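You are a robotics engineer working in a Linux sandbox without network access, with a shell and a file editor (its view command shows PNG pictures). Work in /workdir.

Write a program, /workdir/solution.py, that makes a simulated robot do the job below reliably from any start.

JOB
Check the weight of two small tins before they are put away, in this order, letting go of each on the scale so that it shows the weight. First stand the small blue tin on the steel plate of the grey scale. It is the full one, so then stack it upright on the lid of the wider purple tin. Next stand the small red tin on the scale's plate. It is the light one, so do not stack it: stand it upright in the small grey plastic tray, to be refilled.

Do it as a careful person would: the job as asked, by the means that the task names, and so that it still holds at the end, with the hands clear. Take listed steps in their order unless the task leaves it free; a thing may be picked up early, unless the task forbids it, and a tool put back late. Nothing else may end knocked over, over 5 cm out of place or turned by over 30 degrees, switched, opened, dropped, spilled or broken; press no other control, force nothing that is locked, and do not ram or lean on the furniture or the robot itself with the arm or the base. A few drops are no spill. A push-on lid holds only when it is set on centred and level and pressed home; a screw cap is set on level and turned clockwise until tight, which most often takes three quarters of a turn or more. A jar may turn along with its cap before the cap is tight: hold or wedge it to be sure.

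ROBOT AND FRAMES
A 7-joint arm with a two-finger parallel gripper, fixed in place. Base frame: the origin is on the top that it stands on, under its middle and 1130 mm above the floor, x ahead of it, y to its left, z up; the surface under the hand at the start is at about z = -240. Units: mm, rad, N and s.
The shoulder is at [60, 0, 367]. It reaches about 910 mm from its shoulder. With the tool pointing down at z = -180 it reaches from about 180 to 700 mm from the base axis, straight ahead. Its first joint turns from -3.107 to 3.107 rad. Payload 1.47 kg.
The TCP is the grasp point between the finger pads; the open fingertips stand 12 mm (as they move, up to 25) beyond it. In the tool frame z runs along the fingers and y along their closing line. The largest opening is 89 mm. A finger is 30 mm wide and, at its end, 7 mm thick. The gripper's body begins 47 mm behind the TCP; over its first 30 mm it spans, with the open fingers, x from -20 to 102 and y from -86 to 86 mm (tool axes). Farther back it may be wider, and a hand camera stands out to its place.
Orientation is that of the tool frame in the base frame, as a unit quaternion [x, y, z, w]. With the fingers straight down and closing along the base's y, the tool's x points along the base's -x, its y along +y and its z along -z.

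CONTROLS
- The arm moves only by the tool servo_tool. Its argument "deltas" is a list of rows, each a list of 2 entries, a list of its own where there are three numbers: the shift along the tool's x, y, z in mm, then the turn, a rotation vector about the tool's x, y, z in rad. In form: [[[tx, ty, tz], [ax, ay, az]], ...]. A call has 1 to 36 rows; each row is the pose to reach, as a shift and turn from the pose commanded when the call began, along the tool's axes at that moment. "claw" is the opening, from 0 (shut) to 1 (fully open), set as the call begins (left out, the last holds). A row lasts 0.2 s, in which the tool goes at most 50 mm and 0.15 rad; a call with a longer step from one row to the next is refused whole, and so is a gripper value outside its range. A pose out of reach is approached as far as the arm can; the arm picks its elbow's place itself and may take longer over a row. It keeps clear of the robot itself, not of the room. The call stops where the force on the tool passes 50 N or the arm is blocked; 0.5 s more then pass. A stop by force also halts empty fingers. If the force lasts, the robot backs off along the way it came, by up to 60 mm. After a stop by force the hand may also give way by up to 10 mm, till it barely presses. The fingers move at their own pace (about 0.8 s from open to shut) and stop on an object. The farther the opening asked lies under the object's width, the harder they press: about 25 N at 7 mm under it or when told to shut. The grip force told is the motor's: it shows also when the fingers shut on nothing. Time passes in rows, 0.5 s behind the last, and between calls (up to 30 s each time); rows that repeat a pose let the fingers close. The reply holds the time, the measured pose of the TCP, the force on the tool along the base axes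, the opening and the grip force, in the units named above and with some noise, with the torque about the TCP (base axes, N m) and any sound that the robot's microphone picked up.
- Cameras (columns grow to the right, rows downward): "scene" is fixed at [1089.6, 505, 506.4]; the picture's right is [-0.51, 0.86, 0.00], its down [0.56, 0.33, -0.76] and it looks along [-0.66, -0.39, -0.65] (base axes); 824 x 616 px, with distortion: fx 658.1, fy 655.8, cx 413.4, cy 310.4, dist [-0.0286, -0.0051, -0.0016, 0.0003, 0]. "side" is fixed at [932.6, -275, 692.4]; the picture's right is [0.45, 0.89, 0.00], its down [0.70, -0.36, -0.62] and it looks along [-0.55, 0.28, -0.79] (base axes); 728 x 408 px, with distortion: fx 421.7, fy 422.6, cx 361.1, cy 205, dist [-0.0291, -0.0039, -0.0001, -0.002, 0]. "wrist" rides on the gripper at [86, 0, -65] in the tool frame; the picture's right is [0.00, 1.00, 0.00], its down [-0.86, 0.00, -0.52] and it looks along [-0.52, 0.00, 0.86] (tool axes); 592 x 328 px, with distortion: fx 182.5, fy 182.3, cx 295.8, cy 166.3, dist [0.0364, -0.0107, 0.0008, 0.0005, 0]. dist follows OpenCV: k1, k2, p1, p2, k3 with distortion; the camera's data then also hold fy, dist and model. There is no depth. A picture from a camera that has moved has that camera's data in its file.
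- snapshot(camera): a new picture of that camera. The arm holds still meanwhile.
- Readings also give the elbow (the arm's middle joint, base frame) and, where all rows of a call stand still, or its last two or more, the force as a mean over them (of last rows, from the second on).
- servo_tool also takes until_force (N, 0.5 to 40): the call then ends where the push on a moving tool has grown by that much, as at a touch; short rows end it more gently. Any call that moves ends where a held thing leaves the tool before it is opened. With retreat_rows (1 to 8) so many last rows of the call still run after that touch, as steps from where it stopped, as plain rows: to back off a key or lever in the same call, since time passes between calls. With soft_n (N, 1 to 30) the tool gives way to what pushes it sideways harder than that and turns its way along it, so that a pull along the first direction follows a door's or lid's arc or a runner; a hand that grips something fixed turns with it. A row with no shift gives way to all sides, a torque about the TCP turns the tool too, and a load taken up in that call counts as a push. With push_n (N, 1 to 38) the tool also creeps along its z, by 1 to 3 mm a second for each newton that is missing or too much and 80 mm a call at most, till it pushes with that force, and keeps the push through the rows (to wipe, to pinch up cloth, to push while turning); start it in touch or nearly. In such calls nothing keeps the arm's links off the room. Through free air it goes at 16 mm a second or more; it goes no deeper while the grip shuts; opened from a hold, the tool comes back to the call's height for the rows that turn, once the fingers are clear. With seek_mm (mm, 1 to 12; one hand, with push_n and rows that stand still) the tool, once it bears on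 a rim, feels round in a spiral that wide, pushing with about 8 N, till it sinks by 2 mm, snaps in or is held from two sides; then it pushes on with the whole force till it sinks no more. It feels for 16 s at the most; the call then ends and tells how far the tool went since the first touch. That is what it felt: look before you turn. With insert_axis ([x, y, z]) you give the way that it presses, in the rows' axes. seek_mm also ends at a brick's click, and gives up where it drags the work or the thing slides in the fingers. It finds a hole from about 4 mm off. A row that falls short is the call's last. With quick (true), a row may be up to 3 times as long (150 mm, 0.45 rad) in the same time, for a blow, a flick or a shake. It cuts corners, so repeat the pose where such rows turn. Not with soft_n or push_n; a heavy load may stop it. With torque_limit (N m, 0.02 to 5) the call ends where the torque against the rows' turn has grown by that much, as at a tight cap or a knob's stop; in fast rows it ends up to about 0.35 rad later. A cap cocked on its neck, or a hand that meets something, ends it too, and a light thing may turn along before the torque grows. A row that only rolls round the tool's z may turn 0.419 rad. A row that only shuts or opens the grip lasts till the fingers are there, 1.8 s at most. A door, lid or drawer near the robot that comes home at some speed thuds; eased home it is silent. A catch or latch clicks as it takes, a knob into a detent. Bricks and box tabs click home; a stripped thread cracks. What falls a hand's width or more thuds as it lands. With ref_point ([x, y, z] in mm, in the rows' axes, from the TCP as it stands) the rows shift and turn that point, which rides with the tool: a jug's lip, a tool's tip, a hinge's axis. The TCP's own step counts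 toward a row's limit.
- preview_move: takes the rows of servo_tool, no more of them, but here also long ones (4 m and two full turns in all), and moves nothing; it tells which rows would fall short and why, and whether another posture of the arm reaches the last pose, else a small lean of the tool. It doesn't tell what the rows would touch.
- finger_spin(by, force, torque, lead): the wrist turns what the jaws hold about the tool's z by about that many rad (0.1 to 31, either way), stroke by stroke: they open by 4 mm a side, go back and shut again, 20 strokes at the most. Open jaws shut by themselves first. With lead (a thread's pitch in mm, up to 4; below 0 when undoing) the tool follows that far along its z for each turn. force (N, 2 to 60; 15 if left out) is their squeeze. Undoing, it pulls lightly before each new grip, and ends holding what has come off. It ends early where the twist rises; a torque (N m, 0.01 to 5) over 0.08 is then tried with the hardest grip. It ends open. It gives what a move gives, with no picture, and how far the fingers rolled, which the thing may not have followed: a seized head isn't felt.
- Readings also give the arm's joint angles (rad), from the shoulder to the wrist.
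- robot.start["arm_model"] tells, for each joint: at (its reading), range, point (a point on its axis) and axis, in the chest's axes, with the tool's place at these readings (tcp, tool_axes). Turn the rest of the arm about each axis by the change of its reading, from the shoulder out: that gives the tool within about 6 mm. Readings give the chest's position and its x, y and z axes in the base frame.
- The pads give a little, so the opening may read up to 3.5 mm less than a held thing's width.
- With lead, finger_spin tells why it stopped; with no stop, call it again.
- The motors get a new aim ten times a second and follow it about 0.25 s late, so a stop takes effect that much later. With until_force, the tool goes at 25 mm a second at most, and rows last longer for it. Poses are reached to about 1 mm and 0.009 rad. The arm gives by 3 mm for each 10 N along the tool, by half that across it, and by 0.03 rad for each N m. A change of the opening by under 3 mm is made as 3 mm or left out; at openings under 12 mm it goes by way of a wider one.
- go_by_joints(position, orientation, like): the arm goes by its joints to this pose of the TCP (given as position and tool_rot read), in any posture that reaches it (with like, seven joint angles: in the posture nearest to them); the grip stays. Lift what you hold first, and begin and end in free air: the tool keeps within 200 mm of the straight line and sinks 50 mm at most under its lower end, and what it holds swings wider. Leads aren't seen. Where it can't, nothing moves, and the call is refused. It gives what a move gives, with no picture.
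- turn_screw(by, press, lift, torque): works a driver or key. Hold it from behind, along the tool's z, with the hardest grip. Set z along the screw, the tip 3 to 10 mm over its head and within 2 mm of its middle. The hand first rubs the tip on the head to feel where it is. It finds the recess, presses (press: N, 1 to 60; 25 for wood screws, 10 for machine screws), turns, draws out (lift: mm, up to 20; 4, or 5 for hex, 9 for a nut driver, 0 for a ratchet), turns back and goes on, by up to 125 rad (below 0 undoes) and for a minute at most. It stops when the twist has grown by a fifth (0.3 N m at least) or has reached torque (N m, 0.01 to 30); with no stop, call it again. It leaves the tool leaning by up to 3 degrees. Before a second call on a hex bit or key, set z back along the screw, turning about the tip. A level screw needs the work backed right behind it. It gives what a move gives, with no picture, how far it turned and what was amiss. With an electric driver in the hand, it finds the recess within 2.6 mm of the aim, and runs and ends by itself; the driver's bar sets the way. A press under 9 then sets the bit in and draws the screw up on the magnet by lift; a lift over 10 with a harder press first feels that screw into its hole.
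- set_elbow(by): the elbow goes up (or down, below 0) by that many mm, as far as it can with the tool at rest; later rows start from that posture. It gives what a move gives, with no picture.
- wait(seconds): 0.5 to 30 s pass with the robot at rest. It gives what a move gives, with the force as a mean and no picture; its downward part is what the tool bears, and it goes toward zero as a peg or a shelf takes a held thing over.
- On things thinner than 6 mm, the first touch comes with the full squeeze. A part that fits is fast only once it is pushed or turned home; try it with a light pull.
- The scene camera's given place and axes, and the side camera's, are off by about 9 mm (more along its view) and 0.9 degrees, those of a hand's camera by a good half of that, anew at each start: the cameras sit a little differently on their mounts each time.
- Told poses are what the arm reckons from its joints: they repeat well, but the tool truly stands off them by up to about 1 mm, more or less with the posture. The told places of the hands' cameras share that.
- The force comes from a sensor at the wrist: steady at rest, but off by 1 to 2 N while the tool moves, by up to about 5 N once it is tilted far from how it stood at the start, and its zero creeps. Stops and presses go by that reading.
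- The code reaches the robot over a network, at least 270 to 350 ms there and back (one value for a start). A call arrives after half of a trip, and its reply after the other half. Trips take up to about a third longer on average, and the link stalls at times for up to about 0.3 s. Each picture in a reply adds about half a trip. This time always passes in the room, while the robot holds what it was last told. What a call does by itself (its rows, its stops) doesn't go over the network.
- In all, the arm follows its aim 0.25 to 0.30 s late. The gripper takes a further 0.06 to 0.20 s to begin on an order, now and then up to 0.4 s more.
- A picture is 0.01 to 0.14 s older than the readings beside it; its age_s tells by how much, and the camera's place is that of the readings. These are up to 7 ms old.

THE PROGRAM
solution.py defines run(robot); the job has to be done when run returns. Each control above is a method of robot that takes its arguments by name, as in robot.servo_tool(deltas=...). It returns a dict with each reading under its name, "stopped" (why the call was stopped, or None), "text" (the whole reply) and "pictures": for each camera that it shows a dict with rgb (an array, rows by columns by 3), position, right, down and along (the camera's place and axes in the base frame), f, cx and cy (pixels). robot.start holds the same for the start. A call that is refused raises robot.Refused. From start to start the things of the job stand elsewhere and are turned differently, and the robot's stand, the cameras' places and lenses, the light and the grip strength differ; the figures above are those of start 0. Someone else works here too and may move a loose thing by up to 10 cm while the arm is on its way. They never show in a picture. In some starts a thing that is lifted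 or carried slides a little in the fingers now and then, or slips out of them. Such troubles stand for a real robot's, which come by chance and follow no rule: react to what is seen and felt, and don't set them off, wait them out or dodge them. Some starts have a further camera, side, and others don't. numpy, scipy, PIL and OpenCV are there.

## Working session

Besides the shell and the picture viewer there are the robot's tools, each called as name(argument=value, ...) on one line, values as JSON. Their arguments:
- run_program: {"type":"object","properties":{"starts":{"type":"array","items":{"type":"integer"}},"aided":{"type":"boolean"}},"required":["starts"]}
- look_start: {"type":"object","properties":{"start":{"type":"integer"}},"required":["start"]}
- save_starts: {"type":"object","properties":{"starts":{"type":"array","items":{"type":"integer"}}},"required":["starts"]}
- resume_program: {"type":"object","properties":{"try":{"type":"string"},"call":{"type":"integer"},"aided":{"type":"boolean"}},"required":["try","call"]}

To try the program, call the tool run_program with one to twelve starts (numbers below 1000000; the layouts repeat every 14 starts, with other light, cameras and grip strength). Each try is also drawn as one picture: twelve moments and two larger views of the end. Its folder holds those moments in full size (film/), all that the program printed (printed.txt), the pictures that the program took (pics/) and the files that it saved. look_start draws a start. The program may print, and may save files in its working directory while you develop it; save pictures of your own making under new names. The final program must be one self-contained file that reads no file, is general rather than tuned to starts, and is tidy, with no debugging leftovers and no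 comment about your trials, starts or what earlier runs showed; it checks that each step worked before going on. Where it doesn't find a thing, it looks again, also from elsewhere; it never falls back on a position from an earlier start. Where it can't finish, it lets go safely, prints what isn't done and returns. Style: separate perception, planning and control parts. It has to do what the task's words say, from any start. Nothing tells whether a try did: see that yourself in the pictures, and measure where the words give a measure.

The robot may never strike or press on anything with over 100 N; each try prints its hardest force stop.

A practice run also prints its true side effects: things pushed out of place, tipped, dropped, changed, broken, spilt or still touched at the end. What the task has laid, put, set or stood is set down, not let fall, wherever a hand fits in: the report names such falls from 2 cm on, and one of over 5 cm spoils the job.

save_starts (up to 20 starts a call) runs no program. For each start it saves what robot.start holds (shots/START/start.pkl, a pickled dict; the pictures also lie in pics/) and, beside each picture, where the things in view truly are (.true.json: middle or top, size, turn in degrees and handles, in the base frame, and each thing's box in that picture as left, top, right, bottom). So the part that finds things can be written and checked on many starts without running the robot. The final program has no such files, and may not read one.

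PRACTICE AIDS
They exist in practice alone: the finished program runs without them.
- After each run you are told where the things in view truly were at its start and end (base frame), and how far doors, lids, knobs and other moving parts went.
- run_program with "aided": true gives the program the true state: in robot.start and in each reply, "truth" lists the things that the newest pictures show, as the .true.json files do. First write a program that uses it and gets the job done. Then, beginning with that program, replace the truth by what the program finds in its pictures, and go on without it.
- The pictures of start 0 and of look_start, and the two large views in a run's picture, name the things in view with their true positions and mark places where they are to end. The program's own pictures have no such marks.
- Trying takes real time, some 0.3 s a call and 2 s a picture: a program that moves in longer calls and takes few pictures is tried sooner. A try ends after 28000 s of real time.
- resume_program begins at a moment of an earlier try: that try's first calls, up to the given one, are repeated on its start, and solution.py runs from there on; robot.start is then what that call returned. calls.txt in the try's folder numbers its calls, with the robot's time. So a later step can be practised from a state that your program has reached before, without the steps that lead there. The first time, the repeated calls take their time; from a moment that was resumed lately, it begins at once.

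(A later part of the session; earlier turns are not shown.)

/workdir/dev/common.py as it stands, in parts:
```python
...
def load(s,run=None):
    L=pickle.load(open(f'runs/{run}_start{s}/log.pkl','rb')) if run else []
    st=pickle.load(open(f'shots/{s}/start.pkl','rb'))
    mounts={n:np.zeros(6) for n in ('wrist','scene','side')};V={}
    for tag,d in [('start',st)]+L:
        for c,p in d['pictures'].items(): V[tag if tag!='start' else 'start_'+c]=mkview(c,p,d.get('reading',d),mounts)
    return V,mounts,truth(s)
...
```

```bash
cd /workdir && ls -la . src dev exp runs && cat src/a_head.py src/b_view.py
```

```text
.:
total 52
drwxr-xr-x  9 agent agent 4096 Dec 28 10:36 .
drwxr-xr-x 22 root  root  4096 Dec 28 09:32 ..
drwxr-xr-x  2 agent agent 4096 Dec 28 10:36 dev
drwxr-xr-x  2 agent agent 4096 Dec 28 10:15 exp
-rw-r--r--  1 agent agent 1516 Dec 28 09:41 kin.py
-rw-r--r--  1 agent agent  595 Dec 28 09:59 mont.py
drwxr-xr-x  2 agent agent 4096 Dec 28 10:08 pics
drwxr-xr-x 16 agent agent 4096 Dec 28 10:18 runs
drwxr-xr-x 22 agent agent 4096 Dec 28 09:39 shots
-rw-r--r--  1 agent agent 4008 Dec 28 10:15 solution.py
drwxr-xr-x  2 agent agent 4096 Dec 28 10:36 src
drwxr-xr-x  3 agent agent 4096 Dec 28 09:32 start0
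-rw-r--r--  1 agent agent  661 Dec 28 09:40 summ.py

dev:
total 107660
drwxr-xr-x 2 agent agent     4096 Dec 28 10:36 .
drwxr-xr-x 9 agent agent     4096 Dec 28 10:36 ..
-rw-r--r-- 1 agent agent      411 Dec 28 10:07 cal0.pkl
-rw-r--r-- 1 agent agent      411 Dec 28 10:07 cal11.pkl
-rw-r--r-- 1 agent agent      411 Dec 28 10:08 cal2.pkl
-rw-r--r-- 1 agent agent      411 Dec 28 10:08 cal4.pkl
-rw-r--r-- 1 agent agent      411 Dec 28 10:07 cal7.pkl
-rw-r--r-- 1 agent agent      411 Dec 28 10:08 cal8.pkl
-rw-r--r-- 1 agent agent      411 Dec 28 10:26 calb0.pkl
-rw-r--r-- 1 agent agent      411 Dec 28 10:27 calb11.pkl
-rw-r--r-- 1 agent agent      411 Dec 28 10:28 calb6.pkl
-rw-r--r-- 1 agent agent      411 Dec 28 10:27 calb7.pkl
-rw-r--r-- 1 agent agent      411 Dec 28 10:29 calb8.pkl
-rw-r--r-- 1 agent agent      411 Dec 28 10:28 calb9.pkl
-rw-r--r-- 1 agent agent  9293936 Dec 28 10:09 cloud0.npy
-rw-r--r-- 1 agent agent 10016792 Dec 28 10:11 cloud11.npy
-rw-r--r-- 1 agent agent 10143656 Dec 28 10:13 cloud2.npy
-rw-r--r-- 1 agent agent 10738832 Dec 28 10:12 cloud4.npy
-rw-r--r-- 1 agent agent  9313280 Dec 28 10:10 cloud7.npy
-rw-r--r-- 1 agent agent  8376728 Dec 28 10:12 cloud8.npy
-rw-r--r-- 1 agent agent  8584928 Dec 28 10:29 cloudb0.npy
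-rw-r--r-- 1 agent agent  8931628 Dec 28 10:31 cloudb11.npy
-rw-r--r-- 1 agent agent  9177088 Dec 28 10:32 cloudb6.npy
-rw-r--r-- 1 agent agent  8441248 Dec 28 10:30 cloudb7.npy
-rw-r--r-- 1 agent agent  8340928 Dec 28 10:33 cloudb8.npy
-rw-r--r-- 1 agent agent  8749728 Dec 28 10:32 cloudb9.npy
-rw-r--r-- 1 agent agent     1630 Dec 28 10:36 common.py
-rw-r--r-- 1 agent agent     6400 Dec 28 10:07 p1.py
-rw-r--r-- 1 agent agent     3591 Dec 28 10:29 p2.py
-rw-r--r-- 1 agent agent     1819 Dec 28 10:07 t1.py
-rw-r--r-- 1 agent agent      887 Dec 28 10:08 t2.py
-rw-r--r-- 1 agent agent     1491 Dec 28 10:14 t3.py
-rw-r--r-- 1 agent agent      871 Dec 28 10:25 t4.py
-rw-r--r-- 1 agent agent      371 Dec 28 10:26 t5.py
-rw-r--r-- 1 agent agent      345 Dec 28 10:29 t6.py
-rw-r--r-- 1 agent agent      700 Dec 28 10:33 t7.py
-rw-r--r-- 1 agent agent     2886 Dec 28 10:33 t8.py
-rw-r--r-- 1 agent agent      287 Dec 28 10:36 u1.py

exp:
total 24
drwxr-xr-x 2 agent agent 4096 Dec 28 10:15 .
drwxr-xr-x 9 agent agent 4096 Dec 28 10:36 ..
-rw-r--r-- 1 agent agent 2268 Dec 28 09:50 e1.py
-rw-r--r-- 1 agent agent 1113 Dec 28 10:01 e2.py
-rw-r--r-- 1 agent agent 1683 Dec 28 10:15 e3.py
-rw-r--r-- 1 agent agent 2325 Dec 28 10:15 lib.py

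runs:
total 64
drwxr-xr-x 16 agent agent 4096 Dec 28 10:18 .
drwxr-xr-x  9 agent agent 4096 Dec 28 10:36 ..
drwxr-xr-x  4 agent agent 4096 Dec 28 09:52 002_start3
drwxr-xr-x  4 agent agent 4096 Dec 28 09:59 003_start3
drwxr-xr-x  4 agent agent 4096 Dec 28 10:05 004_start0
drwxr-xr-x  4 agent agent 4096 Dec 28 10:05 004_start11
drwxr-xr-x  4 agent agent 4096 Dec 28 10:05 004_start2
drwxr-xr-x  4 agent agent 4096 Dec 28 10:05 004_start4
drwxr-xr-x  4 agent agent 4096 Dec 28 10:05 004_start7
drwxr-xr-x  4 agent agent 4096 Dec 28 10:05 004_start8
drwxr-xr-x  4 agent agent 4096 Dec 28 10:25 005_start0
drwxr-xr-x  4 agent agent 4096 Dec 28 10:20 005_start11
drwxr-xr-x  4 agent agent 4096 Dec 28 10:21 005_start6
drwxr-xr-x  4 agent agent 4096 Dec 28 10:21 005_start7
drwxr-xr-x  4 agent agent 4096 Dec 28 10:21 005_start8
drwxr-xr-x  4 agent agent 4096 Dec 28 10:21 005_start9

src:
total 40
drwxr-xr-x 2 agent agent  4096 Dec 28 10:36 .
drwxr-xr-x 9 agent agent  4096 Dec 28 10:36 ..
-rw-r--r-- 1 agent agent  2766 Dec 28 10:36 a_head.py
-rw-r--r-- 1 agent agent 12832 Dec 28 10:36 b_view.py
-rw-r--r-- 1 agent agent  9478 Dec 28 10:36 c_things.py
"""Weigh two tins, stack the blue one on the purple tin and stand the red one in the tray.

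Perception  trues the cameras on the grain of the bench, finds the things by their known
            shapes and colours, and maps the obstacles by stereo from the hand camera.
Planning    chooses grips and paths that the arm reaches and that keep clear of that map.
Control     moves, grips and sets down by touch, and checks each step by looking.

Lengths are in mm and angles in rad, in the base frame unless a name says otherwise.
"""
import itertools
from dataclasses import dataclass, replace

import cv2
import numpy as np
from scipy import ndimage
from scipy.optimize import least_squares
from scipy.spatial.transform import Rotation

UP = np.array([0.0, 0.0, 1.0])
NOMINAL_BENCH = -240.0
FULL_OPENING = 89.0


class Trouble(Exception):
    """A step did not work out; the text says what was seen or felt."""


# ======================================================================================
# Geometry
# ======================================================================================

def unit(vector):
    return vector / np.maximum(np.linalg.norm(vector, axis=-1, keepdims=True), 1e-9)


def ramp(value, low, high):
    return np.clip((value - low) / (high - low), 0, 1)


def wrap(angle):
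    return (angle + np.pi) % (2 * np.pi) - np.pi


def level(angle):
    """Horizontal unit vectors with these headings."""
    return np.stack([np.cos(angle), np.sin(angle), np.zeros(np.shape(angle))], -1)


def turned(vectors):
    """Rotation matrices of rotation vectors."""
    return Rotation.from_rotvec(vectors).as_matrix()


def spun(angles):
    """Rotation matrices about the vertical."""
    return turned(np.multiply.outer(angles, UP))


def flat_distance(a, b):
    return np.linalg.norm((np.asarray(a) - b)[..., :2], axis=-1)


def box_corners(low, high):
    return np.array(list(itertools.product(*zip(low, high))), float)


def plane_grid(low, high, step, z):
    x, y = np.meshgrid(np.arange(low[0], high[0], step), np.arange(low[1], high[1], step))
    return np.stack([x, y, np.full_like(x, z)], -1).astype(np.float32)


def ring(count):
    return level(np.arange(count) * 2 * np.pi / count)


def rectangle(length, width, z, per_side, corner=0.0):
    """Points on the straight parts of a level rectangle's outline, and their outward directions."""
    half = np.array([length, width, 0]) / 2
    points, outward = [], []
    for out in ring(4):
        along = np.cross(UP, out)
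        run = np.linspace(-1, 1, per_side)[:, None] * (np.abs(along) @ half - corner)
        points.append(out * half + run * along + z * UP)
        outward.append(np.tile(out, (per_side, 1)))
    return np.concatenate(points), np.concatenate(outward)


# ======================================================================================
# Perception: pictures
# ======================================================================================

PAINT_HUES = {"red": -0.08, "purple": 0.75, "blue": 2.15, "orange": -1.1}


class View:
    """One picture with its camera. `mount` is that camera's shared, correctable mounting error."""

    def __init__(self, camera, picture, mount):
        self.camera = camera
        self.mount = mount
        self.rgb = np.asarray(picture["rgb"], np.uint8)
        self.matrix = np.array([[picture["f"], 0, picture["cx"]],
                                [0, picture.get("fy", picture["f"]), picture["cy"]], [0, 0, 1]], float)
        self.dist = np.array(picture.get("dist", np.zeros(5)), float)
        self.told_origin = np.array(picture["position"], float)
        self.told_axes = Rotation.from_matrix([picture[k] for k in ("right", "down", "along")]).as_matrix()
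        self.valid = np.ones(self.rgb.shape[:2], np.uint8)
        self._cues = {}

    def placed(self, mount=None):
        """The camera's place, and its axes as rows."""
        mount = self.mount if mount is None else mount
        return self.told_origin + mount[:3] @ self.told_axes, turned(mount[3:]) @ self.told_axes

    def project(self, points):
        origin, axes = (a.astype(np.float32) for a in self.placed())
        local = (np.asarray(points, np.float32) - origin) @ axes.T
        depth = np.maximum(local[..., 2], 1e-3)
        x, y = np.clip(local[..., 0] / depth, -2.2, 2.2), np.clip(local[..., 1] / depth, -2.2, 2.2)
        k1, k2, p1, p2, k3 = self.dist.tolist()
        (fx, _, cx), (_, fy, cy), _ = self.matrix.tolist()
        r2 = np.minimum(x * x + y * y, 4.0)
        gain = 1 + r2 * (k1 + r2 * (k2 + r2 * k3)) + 2 * (p1 * y + p2 * x)
        return np.stack([(x * gain + p2 * r2) * fx + cx, (y * gain + p1 * r2) * fy + cy], -1)

    def local_rays(self, pixels):
        flat = cv2.undistortPoints(np.asarray(pixels, float).reshape(-1, 1, 2), self.matrix, self.dist)
        return np.c_[flat[:, 0], np.ones(len(flat))]

    def sample(self, image, points):
        """Values of an image at a 2-D array of points, and which of those points are in view."""
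        pixels = self.project(points)
        return (cv2.remap(image, pixels, None, cv2.INTER_LINEAR),
                cv2.remap(self.valid, pixels, None, cv2.INTER_NEAREST))

    def hide(self, points, grow):
        """Leave out the part of the picture that a convex body covers."""
        hull = cv2.convexHull(self.project(points)).astype(np.int32)
        cv2.fillConvexPoly(self.valid, hull, 0)
        cv2.polylines(self.valid, [hull], True, 0, 2 * grow)

    def cue(self, name):
        """An image of log colours ("log"), or of how well each pixel fits a paint, "grey" or "other"."""
        if name not in self._cues:
            self._cues[name] = self._make_cue(name).astype(np.float32)
        return self._cues[name]

    def _make_cue(self, name):
        if name == "log":
            return np.log(cv2.GaussianBlur(self.rgb.astype(np.float32), (0, 0), 0.6) + 10)
        if name == "other":
            return 1 - self.cue("grey")
        log = self.cue("log")
        chroma = (log[..., 0] - log[..., 1]) + 1j * (log[..., 2] - log[..., 1])
        if name == "grey":
            return ramp(np.abs(chroma - (0.06 - 0.09j)), 0.36, 0.18)
        towards = (chroma - (0.04 - 0.06j)) * np.exp(-1j * PAINT_HUES[name])
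        strength = towards.real - 1.8 * np.abs(towards.imag)
        return ramp(strength, 0.5, 0.9) if name == "orange" else ramp(strength, 0.0, 0.22)


# ======================================================================================
# Perception: truing the cameras
# ======================================================================================

def grain(view, grid):
    """The fine pattern of the picture laid on the bench, and where it is seen."""
    grey, seen = view.sample(view.cue("log")[..., 1].copy(), grid)
    detail = cv2.GaussianBlur(grey, (0, 0), 0.7) - cv2.GaussianBlur(grey, (0, 0), 4)
    detail /= np.sqrt(cv2.GaussianBlur(detail ** 2, (0, 0), 4)) + 0.01
    return detail, cv2.erode(seen, np.ones((25, 25), np.uint8))


def match_patches(first, second, search, half=11):
    """Rows (x, y, x', y') of patches that two bench patterns have in common."""
    (a, seen_a), (b, seen_b) = first, second
    both = seen_a & seen_b
    edge = half + search
    both[:edge] = both[-edge - 1:] = both[:, :edge] = both[:, -edge - 1:] = 0
    corners = cv2.goodFeaturesToTrack(a, 110, 0.02, 14, mask=both, blockSize=15) if both.any() else None
    found = []
    for x, y in ([] if corners is None else corners[:, 0].astype(int)):
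        score = cv2.matchTemplate(b[y - edge:y + edge + 1, x - edge:x + edge + 1],
                                  a[y - half:y + half + 1, x - half:x + half + 1], cv2.TM_CCOEFF_NORMED)
        _, best, _, (i, j) = cv2.minMaxLoc(score)
        if best > 0.7 and 0 < i < 2 * search and 0 < j < 2 * search:
            near = score[j - 1:j + 2, i - 1:i + 2]
            slope = np.array([near[1, 2] - near[1, 0], near[2, 1] - near[0, 1]]) / 2
            twist = (near[2, 2] + near[0, 0] - near[0, 2] - near[2, 0]) / 4
            bend = np.array([[near[1, 2] + near[1, 0] - 2 * best, twist],
                             [twist, near[2, 1] + near[0, 1] - 2 * best]])
            if np.linalg.eigvalsh(bend)[1] < -0.03:
                dx, dy = np.array([i, j]) - search - np.linalg.solve(bend, slope)
                found.append((x, y, x + dx, y + dy))
    return np.array(found).reshape(-1, 4)


def true_cameras(views, bench, low, high, step=2.0):
    """Correct the cameras' mounts so that all views agree on the bench; return its height."""
    mounts = {view.camera: view.mount for view in views}
    slot = {camera: slice(6 * k, 6 * k + 6) for k, camera in enumerate(mounts)}
    spread = np.r_[np.tile([6, 6, 8, 0.01, 0.01, 0.01], len(mounts)), 10]
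    told = np.r_[np.zeros(6 * len(mounts)), bench]
    hand = [k for k, view in enumerate(views) if view.camera == "wrist"]
    pairs = [(a, b) for a, b in itertools.combinations(hand, 2) if b - a in (1, 2, 4)]
    pairs += [(a, b) for a in hand[1::2] for b in range(len(views)) if b not in hand]

    def gaps(state, matches):
        hits = []
        for view, rays in zip(views, matches[0]):
            origin, axes = view.placed(state[slot[view.camera]])
            rays = rays @ axes
            hits.append(origin[:2] + rays[:, :2] * (state[-1] - origin[2]) / rays[:, 2:])
        hits = np.concatenate(hits)[matches[1]]
        return hits[0::2] - hits[1::2]

    for search, tolerances in ((18, (8, 5, 3, 2, 1.5)), (4, (1.5, 1, 0.7, 0.7))):
        grid = plane_grid(low, high, step, bench)
        patterns = [grain(view, grid) for view in views]
        found = [match_patches(patterns[a], patterns[b], search) for a, b in pairs]
        owner = np.concatenate([np.tile(pair, len(f)) for pair, f in zip(pairs, found)])
        if len(owner) < 200:
            raise Trouble("too little of the bench was seen to true the cameras")
        points = np.c_[low[:2] + np.concatenate(found).reshape(-1, 2) * step, np.full(len(owner), bench)]
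        rays = [view.local_rays(view.project(points[owner == k])) if k in owner else np.zeros((0, 3))
                for k, view in enumerate(views)]
        matches = rays, np.argsort(np.argsort(owner, kind="stable"))
        state = np.r_[np.concatenate(list(mounts.values())), bench]
        for tolerance in tolerances:
            weight = 0.5 / (1 + (np.linalg.norm(gaps(state, matches), axis=1, keepdims=True) / tolerance) ** 2)
            state = least_squares(lambda s: np.r_[(gaps(s, matches) * weight).ravel(), (s - told) / spread],
                                  state, x_scale=spread, max_nfev=3).x
        for camera, mount in mounts.items():
            mount[:] = state[slot[camera]]
        bench = state[-1]
    return bench


# ======================================================================================
# Perception: obstacles by stereo
# ======================================================================================

class DepthMap:
    """The points that one downward view shows, found by sweeping a level plane through its neighbours."""

    WINDOW = (7, 7)
    PLANES = 96

    def __init__(self, view):
        grey = cv2.GaussianBlur(np.sqrt(view.rgb.mean(2, dtype=np.float32) + 4), (0, 0), 0.6)
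        self.grey = cv2.undistort(grey, view.matrix, view.dist)
        valid = cv2.undistort(view.valid * 255, view.matrix, view.dist) // 255
        self.valid = cv2.erode(valid, np.ones(self.WINDOW, np.uint8), borderValue=0)
        self.origin, axes = view.placed()
        self.lens = view.matrix @ axes
        self.points = None

    def sweep(self, others, least_drop=150.0):
        nearness = np.linspace(1 / 2000, 1 / least_drop, self.PLANES)
        scores = np.empty((self.PLANES,) + self.grey.shape, np.float32)
        mean = cv2.blur(self.grey, self.WINDOW)
        spread = cv2.blur(self.grey ** 2, self.WINDOW) - mean ** 2 + 0.004
        for k, near in enumerate(nearness):
            scores[k] = self._agreement(others, near, mean, spread)
        best = scores.argmax(0)

        def plane(shift):
            return np.clip(best + shift, 0, self.PLANES - 1)[None]

        below, peak, above = (np.take_along_axis(scores, plane(shift), 0)[0] for shift in (-1, 0, 1))
        for shift in range(-4, 5):
            np.put_along_axis(scores, plane(shift), 0, 0)
        fine = best + (above - below) / (2 * (2 * peak - above - below) + 1e-6)
        near = np.interp(fine, np.arange(self.PLANES), nearness)
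        rows, columns = np.indices(self.grey.shape)
        rays = np.stack([columns, rows, np.ones_like(rows)], -1) @ np.linalg.inv(self.lens).T
        sure = ((peak > 0.62) & (peak > scores.max(0) + 0.08) & (best < self.PLANES - 1)
                & (self.valid > 0) & (rays[..., 2] < -0.3))
        self.points = np.full(rays.shape, np.nan, np.float32)
        self.points[sure] = self.origin - rays[sure] / (near * rays[..., 2])[sure, None]

    def _agreement(self, others, near, mean, spread):
        """Mean correlation with the other views, were everything 1 / near below the camera."""
        size, unlens = self.grey.shape[::-1], np.linalg.inv(self.lens)
        total, count = np.zeros_like(mean), np.zeros_like(self.valid)
        for other in others:
            warp = other.lens @ (np.eye(3) - np.outer(self.origin - other.origin, near * UP)) @ unlens
            image = cv2.warpPerspective(other.grey, warp, size, flags=cv2.INTER_LINEAR | cv2.WARP_INVERSE_MAP)
            seen = cv2.warpPerspective(other.valid, warp, size, flags=cv2.INTER_NEAREST | cv2.WARP_INVERSE_MAP)
            its_mean = cv2.blur(image, self.WINDOW)
            its_spread = cv2.blur(image * image, self.WINDOW) - its_mean * its_mean + 0.004
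            common = cv2.blur(self.grey * image, self.WINDOW) - mean * its_mean
            cv2.accumulate(common / np.sqrt(spread * its_spread), total, seen)
            count += seen
        return cv2.GaussianBlur((total + 0.2) / (count.astype(np.float32) + 0.6), (5, 5), 1.2)

    def height_behind(self, points):
        """Height of what this view shows in the direction of each point."""
        local = (points - self.origin) @ self.lens.T
        u, v = np.rint(local[:, :2] / np.maximum(local[:, 2:], 1)).astype(int).T
        inside = (u >= 0) & (v >= 0) & (u < self.grey.shape[1]) & (v < self.grey.shape[0]) & (local[:, 2] > 1)
        return np.where(inside, self.points[v * inside, u * inside, 2], np.nan)


def obstacle_points(views, bench, low, high):
    """Points above the bench on which several views agree, without stray specks."""
    maps = [DepthMap(view) for view in views]
    for this in maps:
        this.sweep(sorted(maps, key=lambda other: np.linalg.norm(other.origin - this.origin))[1:5])
    kept = []
    for this in maps:
        points = this.points[this.points[..., 2] > bench + 12]
        points = points[((points[:, :2] > low[:2]) & (points[:, :2] < high[:2])).all(1)]
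        gaps = np.array([points[:, 2] - other.height_behind(points) for other in maps if other is not this])
        agree, seen_through = (np.abs(gaps) < 8).sum(0), (gaps > 20).sum(0)
        kept.append(points[(agree >= 2) & (agree > seen_through)])
    points = np.concatenate(kept)
    if not len(points):
        return points
    cells = ((points - points.min(0)) // 6).astype(int)
    counts = np.zeros(cells.max(0) + 1, np.int32)
    np.add.at(counts, tuple(cells.T), 1)
    clumps = ndimage.label(counts >= 2, np.ones((3, 3, 3)))[0]
    sizes = np.bincount(clumps.ravel())
    sizes[0] = 0
    return points[sizes[clumps[tuple(cells.T)]] >= 10]
```

```bash
cd /workdir && cat src/c_things.py dev/common.py dev/u1.py
```

```text
# ======================================================================================
# Perception: the things of the job
# ======================================================================================

@dataclass
class Patch:
    """Points on a shape that should show one cue: a colour, a "step" in colour or a dark "line"."""
    cue: str
    weight: float
    points: np.ndarray
    normals: np.ndarray
    across: np.ndarray = None


class Tin:
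    """A painted tin with a white label and a ringed steel lid. Its frame is at its middle, z to the lid."""

    headings = (0.0,)

    def __init__(self, colour, radius, height):
        self.name, self.colour, self.radius, self.height = f"{colour} tin", colour, radius, height
        self.lift = height / 2
        few, many, top = ring(16), ring(40), UP * height / 2

        def side(out, shares):
            return np.concatenate([out * (radius - 1) + UP * (s - 0.5) * height for s in shares]), \
                np.tile(out, (len(shares), 1))

        def lid(out, radii, sunk=0.0):
            return np.concatenate([out * r + top - UP * sunk for r in radii]), np.tile(UP, (len(out) * len(radii), 1))

        def joined(*parts):
            return [np.concatenate(arrays) for arrays in zip(*parts)]

        borders = side(ring(24), (0.08, 0.3, 0.645, 0.835))
        self.patches = [
            Patch(colour, 1.0, *joined(side(few, (0.19, 0.74)), lid(ring(4), (0.06 * radius,), 2))),
            Patch("grey", 1.0, *joined(side(few, (0.36, 0.58)), lid(few, (0.58 * radius, 0.9 * radius)))),
            Patch("step", 1.0, *joined((*borders, np.tile(UP, (96, 1))), (*lid(many, (radius,), 0.7), many))),
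            Patch("line", 0.5, *lid(many, (radius - 5, radius - 11.7), 1.0), np.tile(many, (2, 1)))]
        self.outline = np.concatenate([many * radius + top, many * radius - top])

    def covers(self, local, grow):
        """Which points, in the shape's frame, lie over it."""
        return flat_distance(local, 0) < self.radius + grow

    def heights(self, local):
        """Height of the shape above its frame's origin, at points that lie over it."""
        return np.full(local.shape[:-1], self.height / 2)


class Tray:
    """A grey open tray. Its frame is in the middle of its rim, x along its length."""

    name, colour = "tray", "grey"
    headings = np.radians(np.arange(0, 180, 12))
    lift, depth = 30.0, 26.0
    outer, inner, floor = (152.0, 112.0), (134.0, 94.0), (120.0, 80.0)

    def __init__(self):
        def upward(cue, weight, *parts):
            points, across = (np.concatenate(arrays) for arrays in zip(*parts))
            return Patch(cue, weight, points, np.tile(UP, (len(points), 1)), across)

        self.patches = [
            upward("grey", 1.0, rectangle(142, 102, 0, 5, 14), rectangle(110, 70, 0, 3, 14), rectangle(50, 30, 0, 2, 8)),
            upward("other", 0.7, rectangle(174, 134, 0, 6, 20)),
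            upward("step", 1.0, rectangle(*self.outer, 0, 12, 20)),
            upward("step", 1.0, rectangle(*self.inner, 0, 12, 14))]

    def covers(self, local, grow):
        return (np.abs(local[..., :2]) < np.array(self.outer) / 2 + grow).all(-1)

    def heights(self, local):
        return np.where((np.abs(local[..., :2]) < np.array(self.floor) / 2 + 2).all(-1), -self.depth, 0.0)


class Scale:
    """A grey scale. Its frame is in the middle of its plate, with the console and button towards -y."""

    name, colour = "scale", "grey"
    headings = np.radians(np.arange(0, 360, 10))
    lift, plate = 46.0, 205.0
    button = np.array([75.0, -130.0, 14.0])

    def __init__(self):
        def upward(cue, weight, points, across=None):
            return Patch(cue, weight, points, np.tile(UP, (len(points), 1)), across)

        console = np.array([[x, -128, 2] for x in (-95, -55, -15, 25, 100)])
        around = rectangle(264, 264, 0, 6, 30)[0]
        self.patches = [
            upward("grey", 1.0, np.concatenate([rectangle(186, 186, 0, 5, 10)[0], rectangle(90, 90, 0, 2, 20)[0], console])),
            upward("other", 0.7, around[around[:, 1] > -120]),
            upward("orange", 0.25, self.button + ring(4) * 4),
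            upward("step", 1.5, *rectangle(self.plate, self.plate, 0, 16, 6))]

    def covers(self, local, grow):
        return (np.abs(local[..., :2] - [0, -20]) < np.array([110, 130]) + grow).all(-1)

    def heights(self, local):
        return np.where(flat_distance(local, self.button) < 20, self.button[2] + 4, 2.0 * (local[..., 1] < -105))


BLUE, RED, PURPLE = Tin("blue", 36.0, 60.0), Tin("red", 36.0, 50.0), Tin("purple", 49.5, 50.0)
TRAY, SCALE = Tray(), Scale()
SHAPES = (SCALE, TRAY, PURPLE, BLUE, RED)


@dataclass
class Thing:
    """A shape at a place, with its axes as columns and how well the pictures bear it out."""
    shape: object
    centre: np.ndarray
    axes: np.ndarray
    score: float = 0.0

    def local(self, points):
        return (points - self.centre) @ self.axes

    def world(self, points):
        return self.centre + points @ self.axes.T

    @property
    def tilt(self):
        return np.arccos(np.clip(self.axes[2, 2], -1, 1))


def view_scores(shape, centres, axes, view, colours_only=False):
    """How well one view shows the shape at each of these poses, from 0 to 1."""
    origin = view.placed()[0]
    eye = np.einsum("pij,pi->pj", axes, origin - centres)
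    gap = np.maximum(1.3, 1.2 * np.linalg.norm(eye, axis=1) / view.matrix[0, 0])[:, None, None]
    turn = axes.transpose(0, 2, 1)
    log_sum = weights = in_view = facing_sum = 0.0
    for patch in shape.patches:
        is_edge = patch.cue in ("step", "line")
        if is_edge and colours_only:
            continue
        points = centres[:, None] + patch.points @ turn
        facing = (eye @ patch.normals.T - (patch.points * patch.normals).sum(1)) / np.linalg.norm(eye, axis=1)[:, None]
        facing = ramp(facing, 0.15, 0.5)
        if is_edge:
            log, across = view.cue("log"), gap * (patch.across @ turn)
            (before, seen), (after, also_seen) = view.sample(log, points - across), view.sample(log, points + across)
            seen = seen & also_seen
            if patch.cue == "step":
                change = np.abs(after - before).max(-1)
            else:
                change = 2 * np.maximum((before + after)[..., 1] / 2 - view.sample(log, points)[0][..., 1], 0)
            value = change / (change + 0.2)
        else:
            value, seen = view.sample(view.cue(patch.cue), points)
        share = facing * seen
        log_sum += patch.weight * np.log(0.03 + ((share * value).sum(1) + 0.2) / (share.sum(1) + 0.8))
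        weights += patch.weight
        in_view += share.sum(1)
        facing_sum += facing.sum(1)
    return np.exp(log_sum / weights) * ramp(in_view / (facing_sum + 1), 0.1, 0.4)


def scores(shape, centres, axes, views, colours_only=False):
    """The views' joint score; a view in which the thing is hidden takes little away."""
    each = np.array([view_scores(shape, centres, axes, view, colours_only) for view in views])
    best = np.sort(each, 0)[::-1]
    weights = 0.5 ** np.arange(len(views))
    return weights @ best / weights.sum()


def refine(thing, views, spread, rounds=9, count=70):
    """Climb to the best pose nearby. `spread` is the first reach of the shifts and turns tried."""
    random = np.random.default_rng(0)
    centre, axes, spread = thing.centre, thing.axes, np.asarray(spread, float)
    for k in range(rounds):
        steps = random.normal(size=(count, 6)) * spread * 0.04 ** (k / (rounds - 1))
        steps[0] = 0
        centres, turns = centre + steps[:, :3], turned(steps[:, 3:]) @ axes
        values = scores(thing.shape, centres, turns, views)
        centre, axes = centres[values.argmax()], turns[values.argmax()]
    return Thing(thing.shape, centre, axes, float(values.max()))


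def search(shape, views, centres, turns, spread, keep=5):
    """The best pose of a shape, starting from every pairing of these places and turns."""
    if shape.colour in PAINT_HUES:
        nearby = [view.sample(cv2.dilate(view.cue(shape.colour), np.ones((25, 25))), centres[None]) for view in views]
    else:
        nearby = [view.sample(view.cue("grey"), centres[None]) for view in views]
    shown = np.array([value[0] * seen[0] for value, seen in nearby])
    centres = centres[(shown.max(0) > 0.5) | (len(centres) < 200)]
    if not len(centres):
        return None
    values = np.array([scores(shape, centres, np.broadcast_to(turn, (len(centres), 3, 3)), views, True) for turn in turns])
    found = []
    for _ in range(keep):
        which, where = np.unravel_index(values.argmax(), values.shape)
        found.append(refine(Thing(shape, centres[where], turns[which]), views, spread, rounds=6, count=50))
        alike = np.einsum("tij,ij->t", turns, turns[which]) > 2.0
        values[np.ix_(alike, np.linalg.norm(centres - centres[where], axis=1) < 22)] = -1
    return refine(max(found, key=lambda thing: thing.score), views, np.asarray(spread) / 2)


def find_standing(shape, views, low, high, support):
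    """The best pose of a shape that stands upright at a support's height, within a region."""
    is_tin = isinstance(shape, Tin)
    step = 6.0 if is_tin else 12.0
    centres = plane_grid(low, high, step, support + shape.lift).reshape(-1, 3).astype(float)
    return search(shape, views, centres, spun(np.array(shape.headings)), [step / 2, step / 2, 0, 0, 0, 0 if is_tin else 0.07])


import sys,pickle,time,json,glob,os,types
import numpy as np,cv2
np.set_printoptions(precision=2,suppress=True,linewidth=160)
S=types.ModuleType('S');sys.modules['S']=S
exec(compile(''.join(open(f).read() for f in sorted(glob.glob('/workdir/src/[a-z]_*.py'))),'solution','exec'),S.__dict__)
from scipy.spatial.transform import Rotation
NAMES={'scale':'scale pan','tray':'screw tray','purple tin':'tin of car wax','blue tin':'tin of metal polish','red tin':'tin of valve compound'}
def mkview(c,p,rd,mounts):
    v=S.View(c,p,mounts[c]);v.tcp=np.array(rd['position']);v.R=Rotation.from_quat(rd['tool_rot']).as_matrix()
    if c=='wrist':
        for sg in (-1,1):
            v.hide(v.tcp+np.r_[S.box_corners((-18,sg*42,-50),(18,sg*56,15)),S.box_corners((-18,sg*42,-60),(18,sg*88,-35))]@v.R.T,6)
        v.hide(v.tcp+S.box_corners((-20,-60,-60),(22,60,-45))@v.R.T,6)
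    return v
def truth(s):
    th={}
    for f in glob.glob(f'shots/{s}/pics/*.true.json'):
        for t in json.load(open(f))['things']: th[t['name']]=t
    return th
def load(s,run=None):
    L=pickle.load(open(f'runs/{run}_start{s}/log.pkl','rb')) if run else []
    st=pickle.load(open(f'shots/{s}/start.pkl','rb'))
    mounts={n:np.zeros(6) for n in ('wrist','scene','side')};V={}
    for tag,d in [('start',st)]+L:
        for c,p in d['pictures'].items(): V[tag if tag!='start' else 'start_'+c]=mkview(c,p,d.get('reading',d),mounts)
    return V,mounts,truth(s)
def err(th,T):
    if th is None: return '   none   '
    t=T[NAMES[th.shape.name]];c=np.array(t.get('centre',t.get('top')))
    return '%.2f/%5.1f'%(th.score,np.linalg.norm((th.centre-c)[:2]))
from common import *
for s in map(int,sys.argv[1:]):
    V,m,T=load(s);t=time.time();o=[]
    for k,v in V.items():
        o.append(k[6:9]+' '+' '.join(err(S.find_standing(sh,[v],(150,-600),(950,750),-240),T) for sh in S.SHAPES))
    print('%3d'%s,' | '.join(o),'%.0f'%(time.time()-t))
```

```bash
cd /workdir && cat exp/lib.py exp/e3.py kin.py && cat shots/0/pics/000_scene.true.json | python3 -c "
import json,sys
d=json.load(sys.stdin)
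print({k:v for k,v in d.items() if k!='things'})
for t in d['things']: print(t)
"
```

```text
import numpy as np, pickle, time
from scipy.spatial.transform import Rotation as Rot, Slerp
np.set_printoptions(precision=2,suppress=True,linewidth=150)
def pose(yaw,tilt):
    x=np.array([np.cos(yaw)*np.cos(tilt),np.sin(yaw)*np.cos(tilt),np.sin(tilt)])
    z=np.array([np.cos(yaw)*np.sin(tilt),np.sin(yaw)*np.sin(tilt),-np.cos(tilt)])
    return np.c_[x,np.cross(z,x),z]
def az(p): return np.arctan2(p[1],p[0]-60)
class A:
    def __init__(s,robot):
        s.r=robot;s.last=robot.start;s.log=[('start',robot.start)];s.truth={}
        s.note(robot.start)
    def note(s,r):
        if 'tool_rot' in r: s.last=r
        for t in r.get('truth',[]) or []: s.truth[t['name']]=t
    @property
    def p(s): return np.array(s.last['position'])
    @property
    def R(s): return Rot.from_quat(s.last['tool_rot']).as_matrix()
    def rows(s,p,R,step=40,ang=.12):
        d=s.R.T@(np.array(p)-s.p);w=Rot.from_matrix(s.R.T@R).as_rotvec()
        n=int(max(1,np.ceil(np.linalg.norm(d)/step),np.ceil(np.linalg.norm(w)/ang)))
        return [[(d*k/n).tolist(),(w*k/n).tolist()] for k in range(1,n+1)]
    def call(s,name,tag='',**k):
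        t=time.time()
        r=getattr(s.r,name)(**k);s.note(r)
        if name!='snapshot': print(name,tag,'real %.1f'%(time.time()-t),'t',r.get('time'),'p',r.get('position'),'F',r.get('contact_force'),'T',r.get('ft_torque'),'op',r.get('opening'),r.get('grasp_force'),'q',r.get('joint angles'),'stop',r.get('stopped'),list(r.get('pictures',{})))
        return r
    def move(s,p,R,step=40,tag='',**k):
        rows=s.rows(p,R,step)
        if len(rows)>36: 
            s.call('servo_tool',deltas=rows[:30]); return s.move(p,R,step,tag,**k)
        r=s.call('servo_tool',tag+' goal %s'%np.array(p),deltas=rows,**k);return r
    def snap(s,tag,cam='wrist'):
        r=s.call('snapshot',tag,camera=cam)
        d=dict(r);d['pictures']={c:{k:v for k,v in dict(p).items()} for c,p in r['pictures'].items()}
        d['alltruth']=dict(s.truth);d['reading']={k:v for k,v in s.last.items() if k!='pictures'}
        s.log.append((tag,d));return r
    def flip(s):
        q7=s.last['joint angles'][6]
        n=int(np.ceil(abs(q7)/.3))
        s.call('servo_tool',deltas=[[[0,0,0],[0,0,-q7*k/n]] for k in range(1,n+1)])
    def save(s):
        pickle.dump(s.log[1:],open('log.pkl','wb'));print(' '*2500)
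def run(robot):
    a=A(robot)
    T=a.truth
    C=lambda n:np.array(T[n].get('centre',T[n].get('top')))
    def pol(azi,r,z): return np.array([60+r*np.cos(azi),r*np.sin(azi),z])
    d=np.radians
    roll=lambda t:Rot.from_rotvec([0,0,d(t)]).as_matrix()
    a.flip()
    a.call('set_elbow',by=300)
    tray=C('screw tray');tins=(C('tin of valve compound')+C('tin of metal polish'))/2
    a0,a1=az(tins),az(tray)
    r=np.hypot(tray[0]-60,tray[1])
    views=[(a0+(a1-a0)*k/7,(590,490)[k%2],120,(0,0,35,35,-35,-35,0,0)[k],(20,14)[k%2]) for k in range(7)]
    views+=[(a1+.1,r-20,120,0,18),(a1,r-90,120,0,18),(a1-.08,r-20,120,0,18),(a1,r+20,120,0,18)]
    if az(a.p)<(a0+a1)/2: views=views[::-1]
    for i,(z,r,h,yaw,t) in enumerate(views):
        a.move(pol(z,r,h),pose(z,d(t))@roll(yaw),step=48);a.snap('v%d'%i)
    a.call('set_elbow',by=300)
    if abs(robot.start['position'][0]-350.8)<1:
        cam=robot.start['pictures']['scene']
        p=np.array([640,240,0.]);view=p+[-50,-30,70]-cam['position'];view/=np.linalg.norm(view)
        z=np.array([0,0,-1.]);z-=view*(z@view);z/=np.linalg.norm(z)
        R=np.c_[-view,np.cross(z,-view),z]
        a.move(p,R,step=48);a.snap('h0','scene');a.snap('h0s','side')
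        a.move(p,R@roll(90),step=48);a.snap('h1','scene');a.snap('h1s','side')
        a.move(p,R@roll(-90),step=48,claw=.82);a.snap('h2','scene')
        a.move(p,R,step=48);a.snap('h3','scene')
        a.move([560,-150,120],pose(az([560,-150]),0),step=48);a.call('set_elbow',by=300);a.snap('h4','scene');a.snap('h4s','side')
        a.move([450,350,-100],pose(az([450,350]),0),step=48);a.call('set_elbow',by=300);a.snap('h5','scene');a.snap('h5s','side')
    a.save()
import numpy as np,pickle
from scipy.spatial.transform import Rotation as Rot
from scipy.optimize import least_squares
d=pickle.load(open('shots/0/start.pkl','rb'));M=d['arm_model'];chest=np.array(d['chest position'])
P=np.array(M['point']);A=np.array(M['axis']);A/=np.linalg.norm(A,axis=1)[:,None];at=np.array(M['at']);rg=np.array(M['range'])
def fk(q):
    R=np.eye(3);t=np.zeros(3);pts=[]
    for p,a,dq in zip(P,A,q-at):
        pts.append(R@p+t+chest)
        r=Rot.from_rotvec(a*dq).as_matrix()
        t=t+R@(p-r@p);R=R@r
    return R@np.array(M['tcp'])+t+chest,R@np.array(M['tool_axes']).T,np.array(pts)
def pose(yaw,tilt):
    x=np.array([np.cos(yaw)*np.cos(tilt),np.sin(yaw)*np.cos(tilt),np.sin(tilt)])
    z=np.array([np.cos(yaw)*np.sin(tilt),np.sin(yaw)*np.sin(tilt),-np.cos(tilt)])
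    return np.c_[x,np.cross(z,x),z]
def ik(p,R,q0=None):
    if q0 is None:q0=np.array([np.arctan2(p[1],p[0]-60),1.0,0,1.8,0,.8,0])
    def f(q):
        a,b,_=fk(q);return np.r_[a-p,300*Rot.from_matrix(b@R.T).as_rotvec(),0.01*q[2]]
    r=least_squares(f,q0,bounds=(rg[:,0]+.02,rg[:,1]-.02));return r.x,np.linalg.norm(r.fun[:6])
if __name__=='__main__':
    np.set_printoptions(precision=2,suppress=True,linewidth=150)
    print(fk(np.zeros(7)))
    for z in (-205,-160,-100,0):
      for tilt in (0,10,15,20,25,30,40):
        best=None
        for r in range(560,900,5):
            q,e=ik(np.array([60.+r,0,z]),pose(0,np.radians(tilt)))
            if e<.5:best=(r,q)
            else:break
        print(z,tilt,best)
{'time_s': 0.0}
{'name': 'tin of metal polish', 'centre': [343.0, 483.0, -210.0], 'size': [74.0, 72.0, 60.0], 'yaw': -20.0, 'tilt': 0, 'foot_top_z': [-240.0, -180.0], 'box': [626, 368, 687, 432]}
{'name': 'scale pan', 'top': [672.0, 191.0, -194.0], 'size': [200.0, 200.0], 'yaw': 135.0}
{'name': 'tin of car wax', 'centre': [403.0, 49.0, -215.0], 'size': [102.0, 99.0, 50.0], 'yaw': -135.0, 'tilt': 0, 'foot_top_z': [-240.0, -190.0], 'box': [355, 298, 417, 359]}
{'name': 'tin of valve compound', 'centre': [468.0, 386.0, -215.0], 'size': [74.0, 72.0, 50.0], 'yaw': -149.0, 'tilt': 0, 'foot_top_z': [-240.0, -190.0], 'box': [535, 402, 593, 465]}
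{'name': 'screw tray', 'top': [605.0, -289.0, -236.0], 'size': [126.0, 86.0], 'yaw': 167.0}
{'name': 'middle pipe clamp tail stop', 'centre': [124.0, 180.0, -198.0], 'handles': [[125.0, 179.0, -170.0]], 'moves': 'slides', 'axis': [-0.71, 0.71, 0.0], 'now': 0.0, 'shut_open': [0.0, 540.0], 'box': [508, 232, 542, 280]}
```

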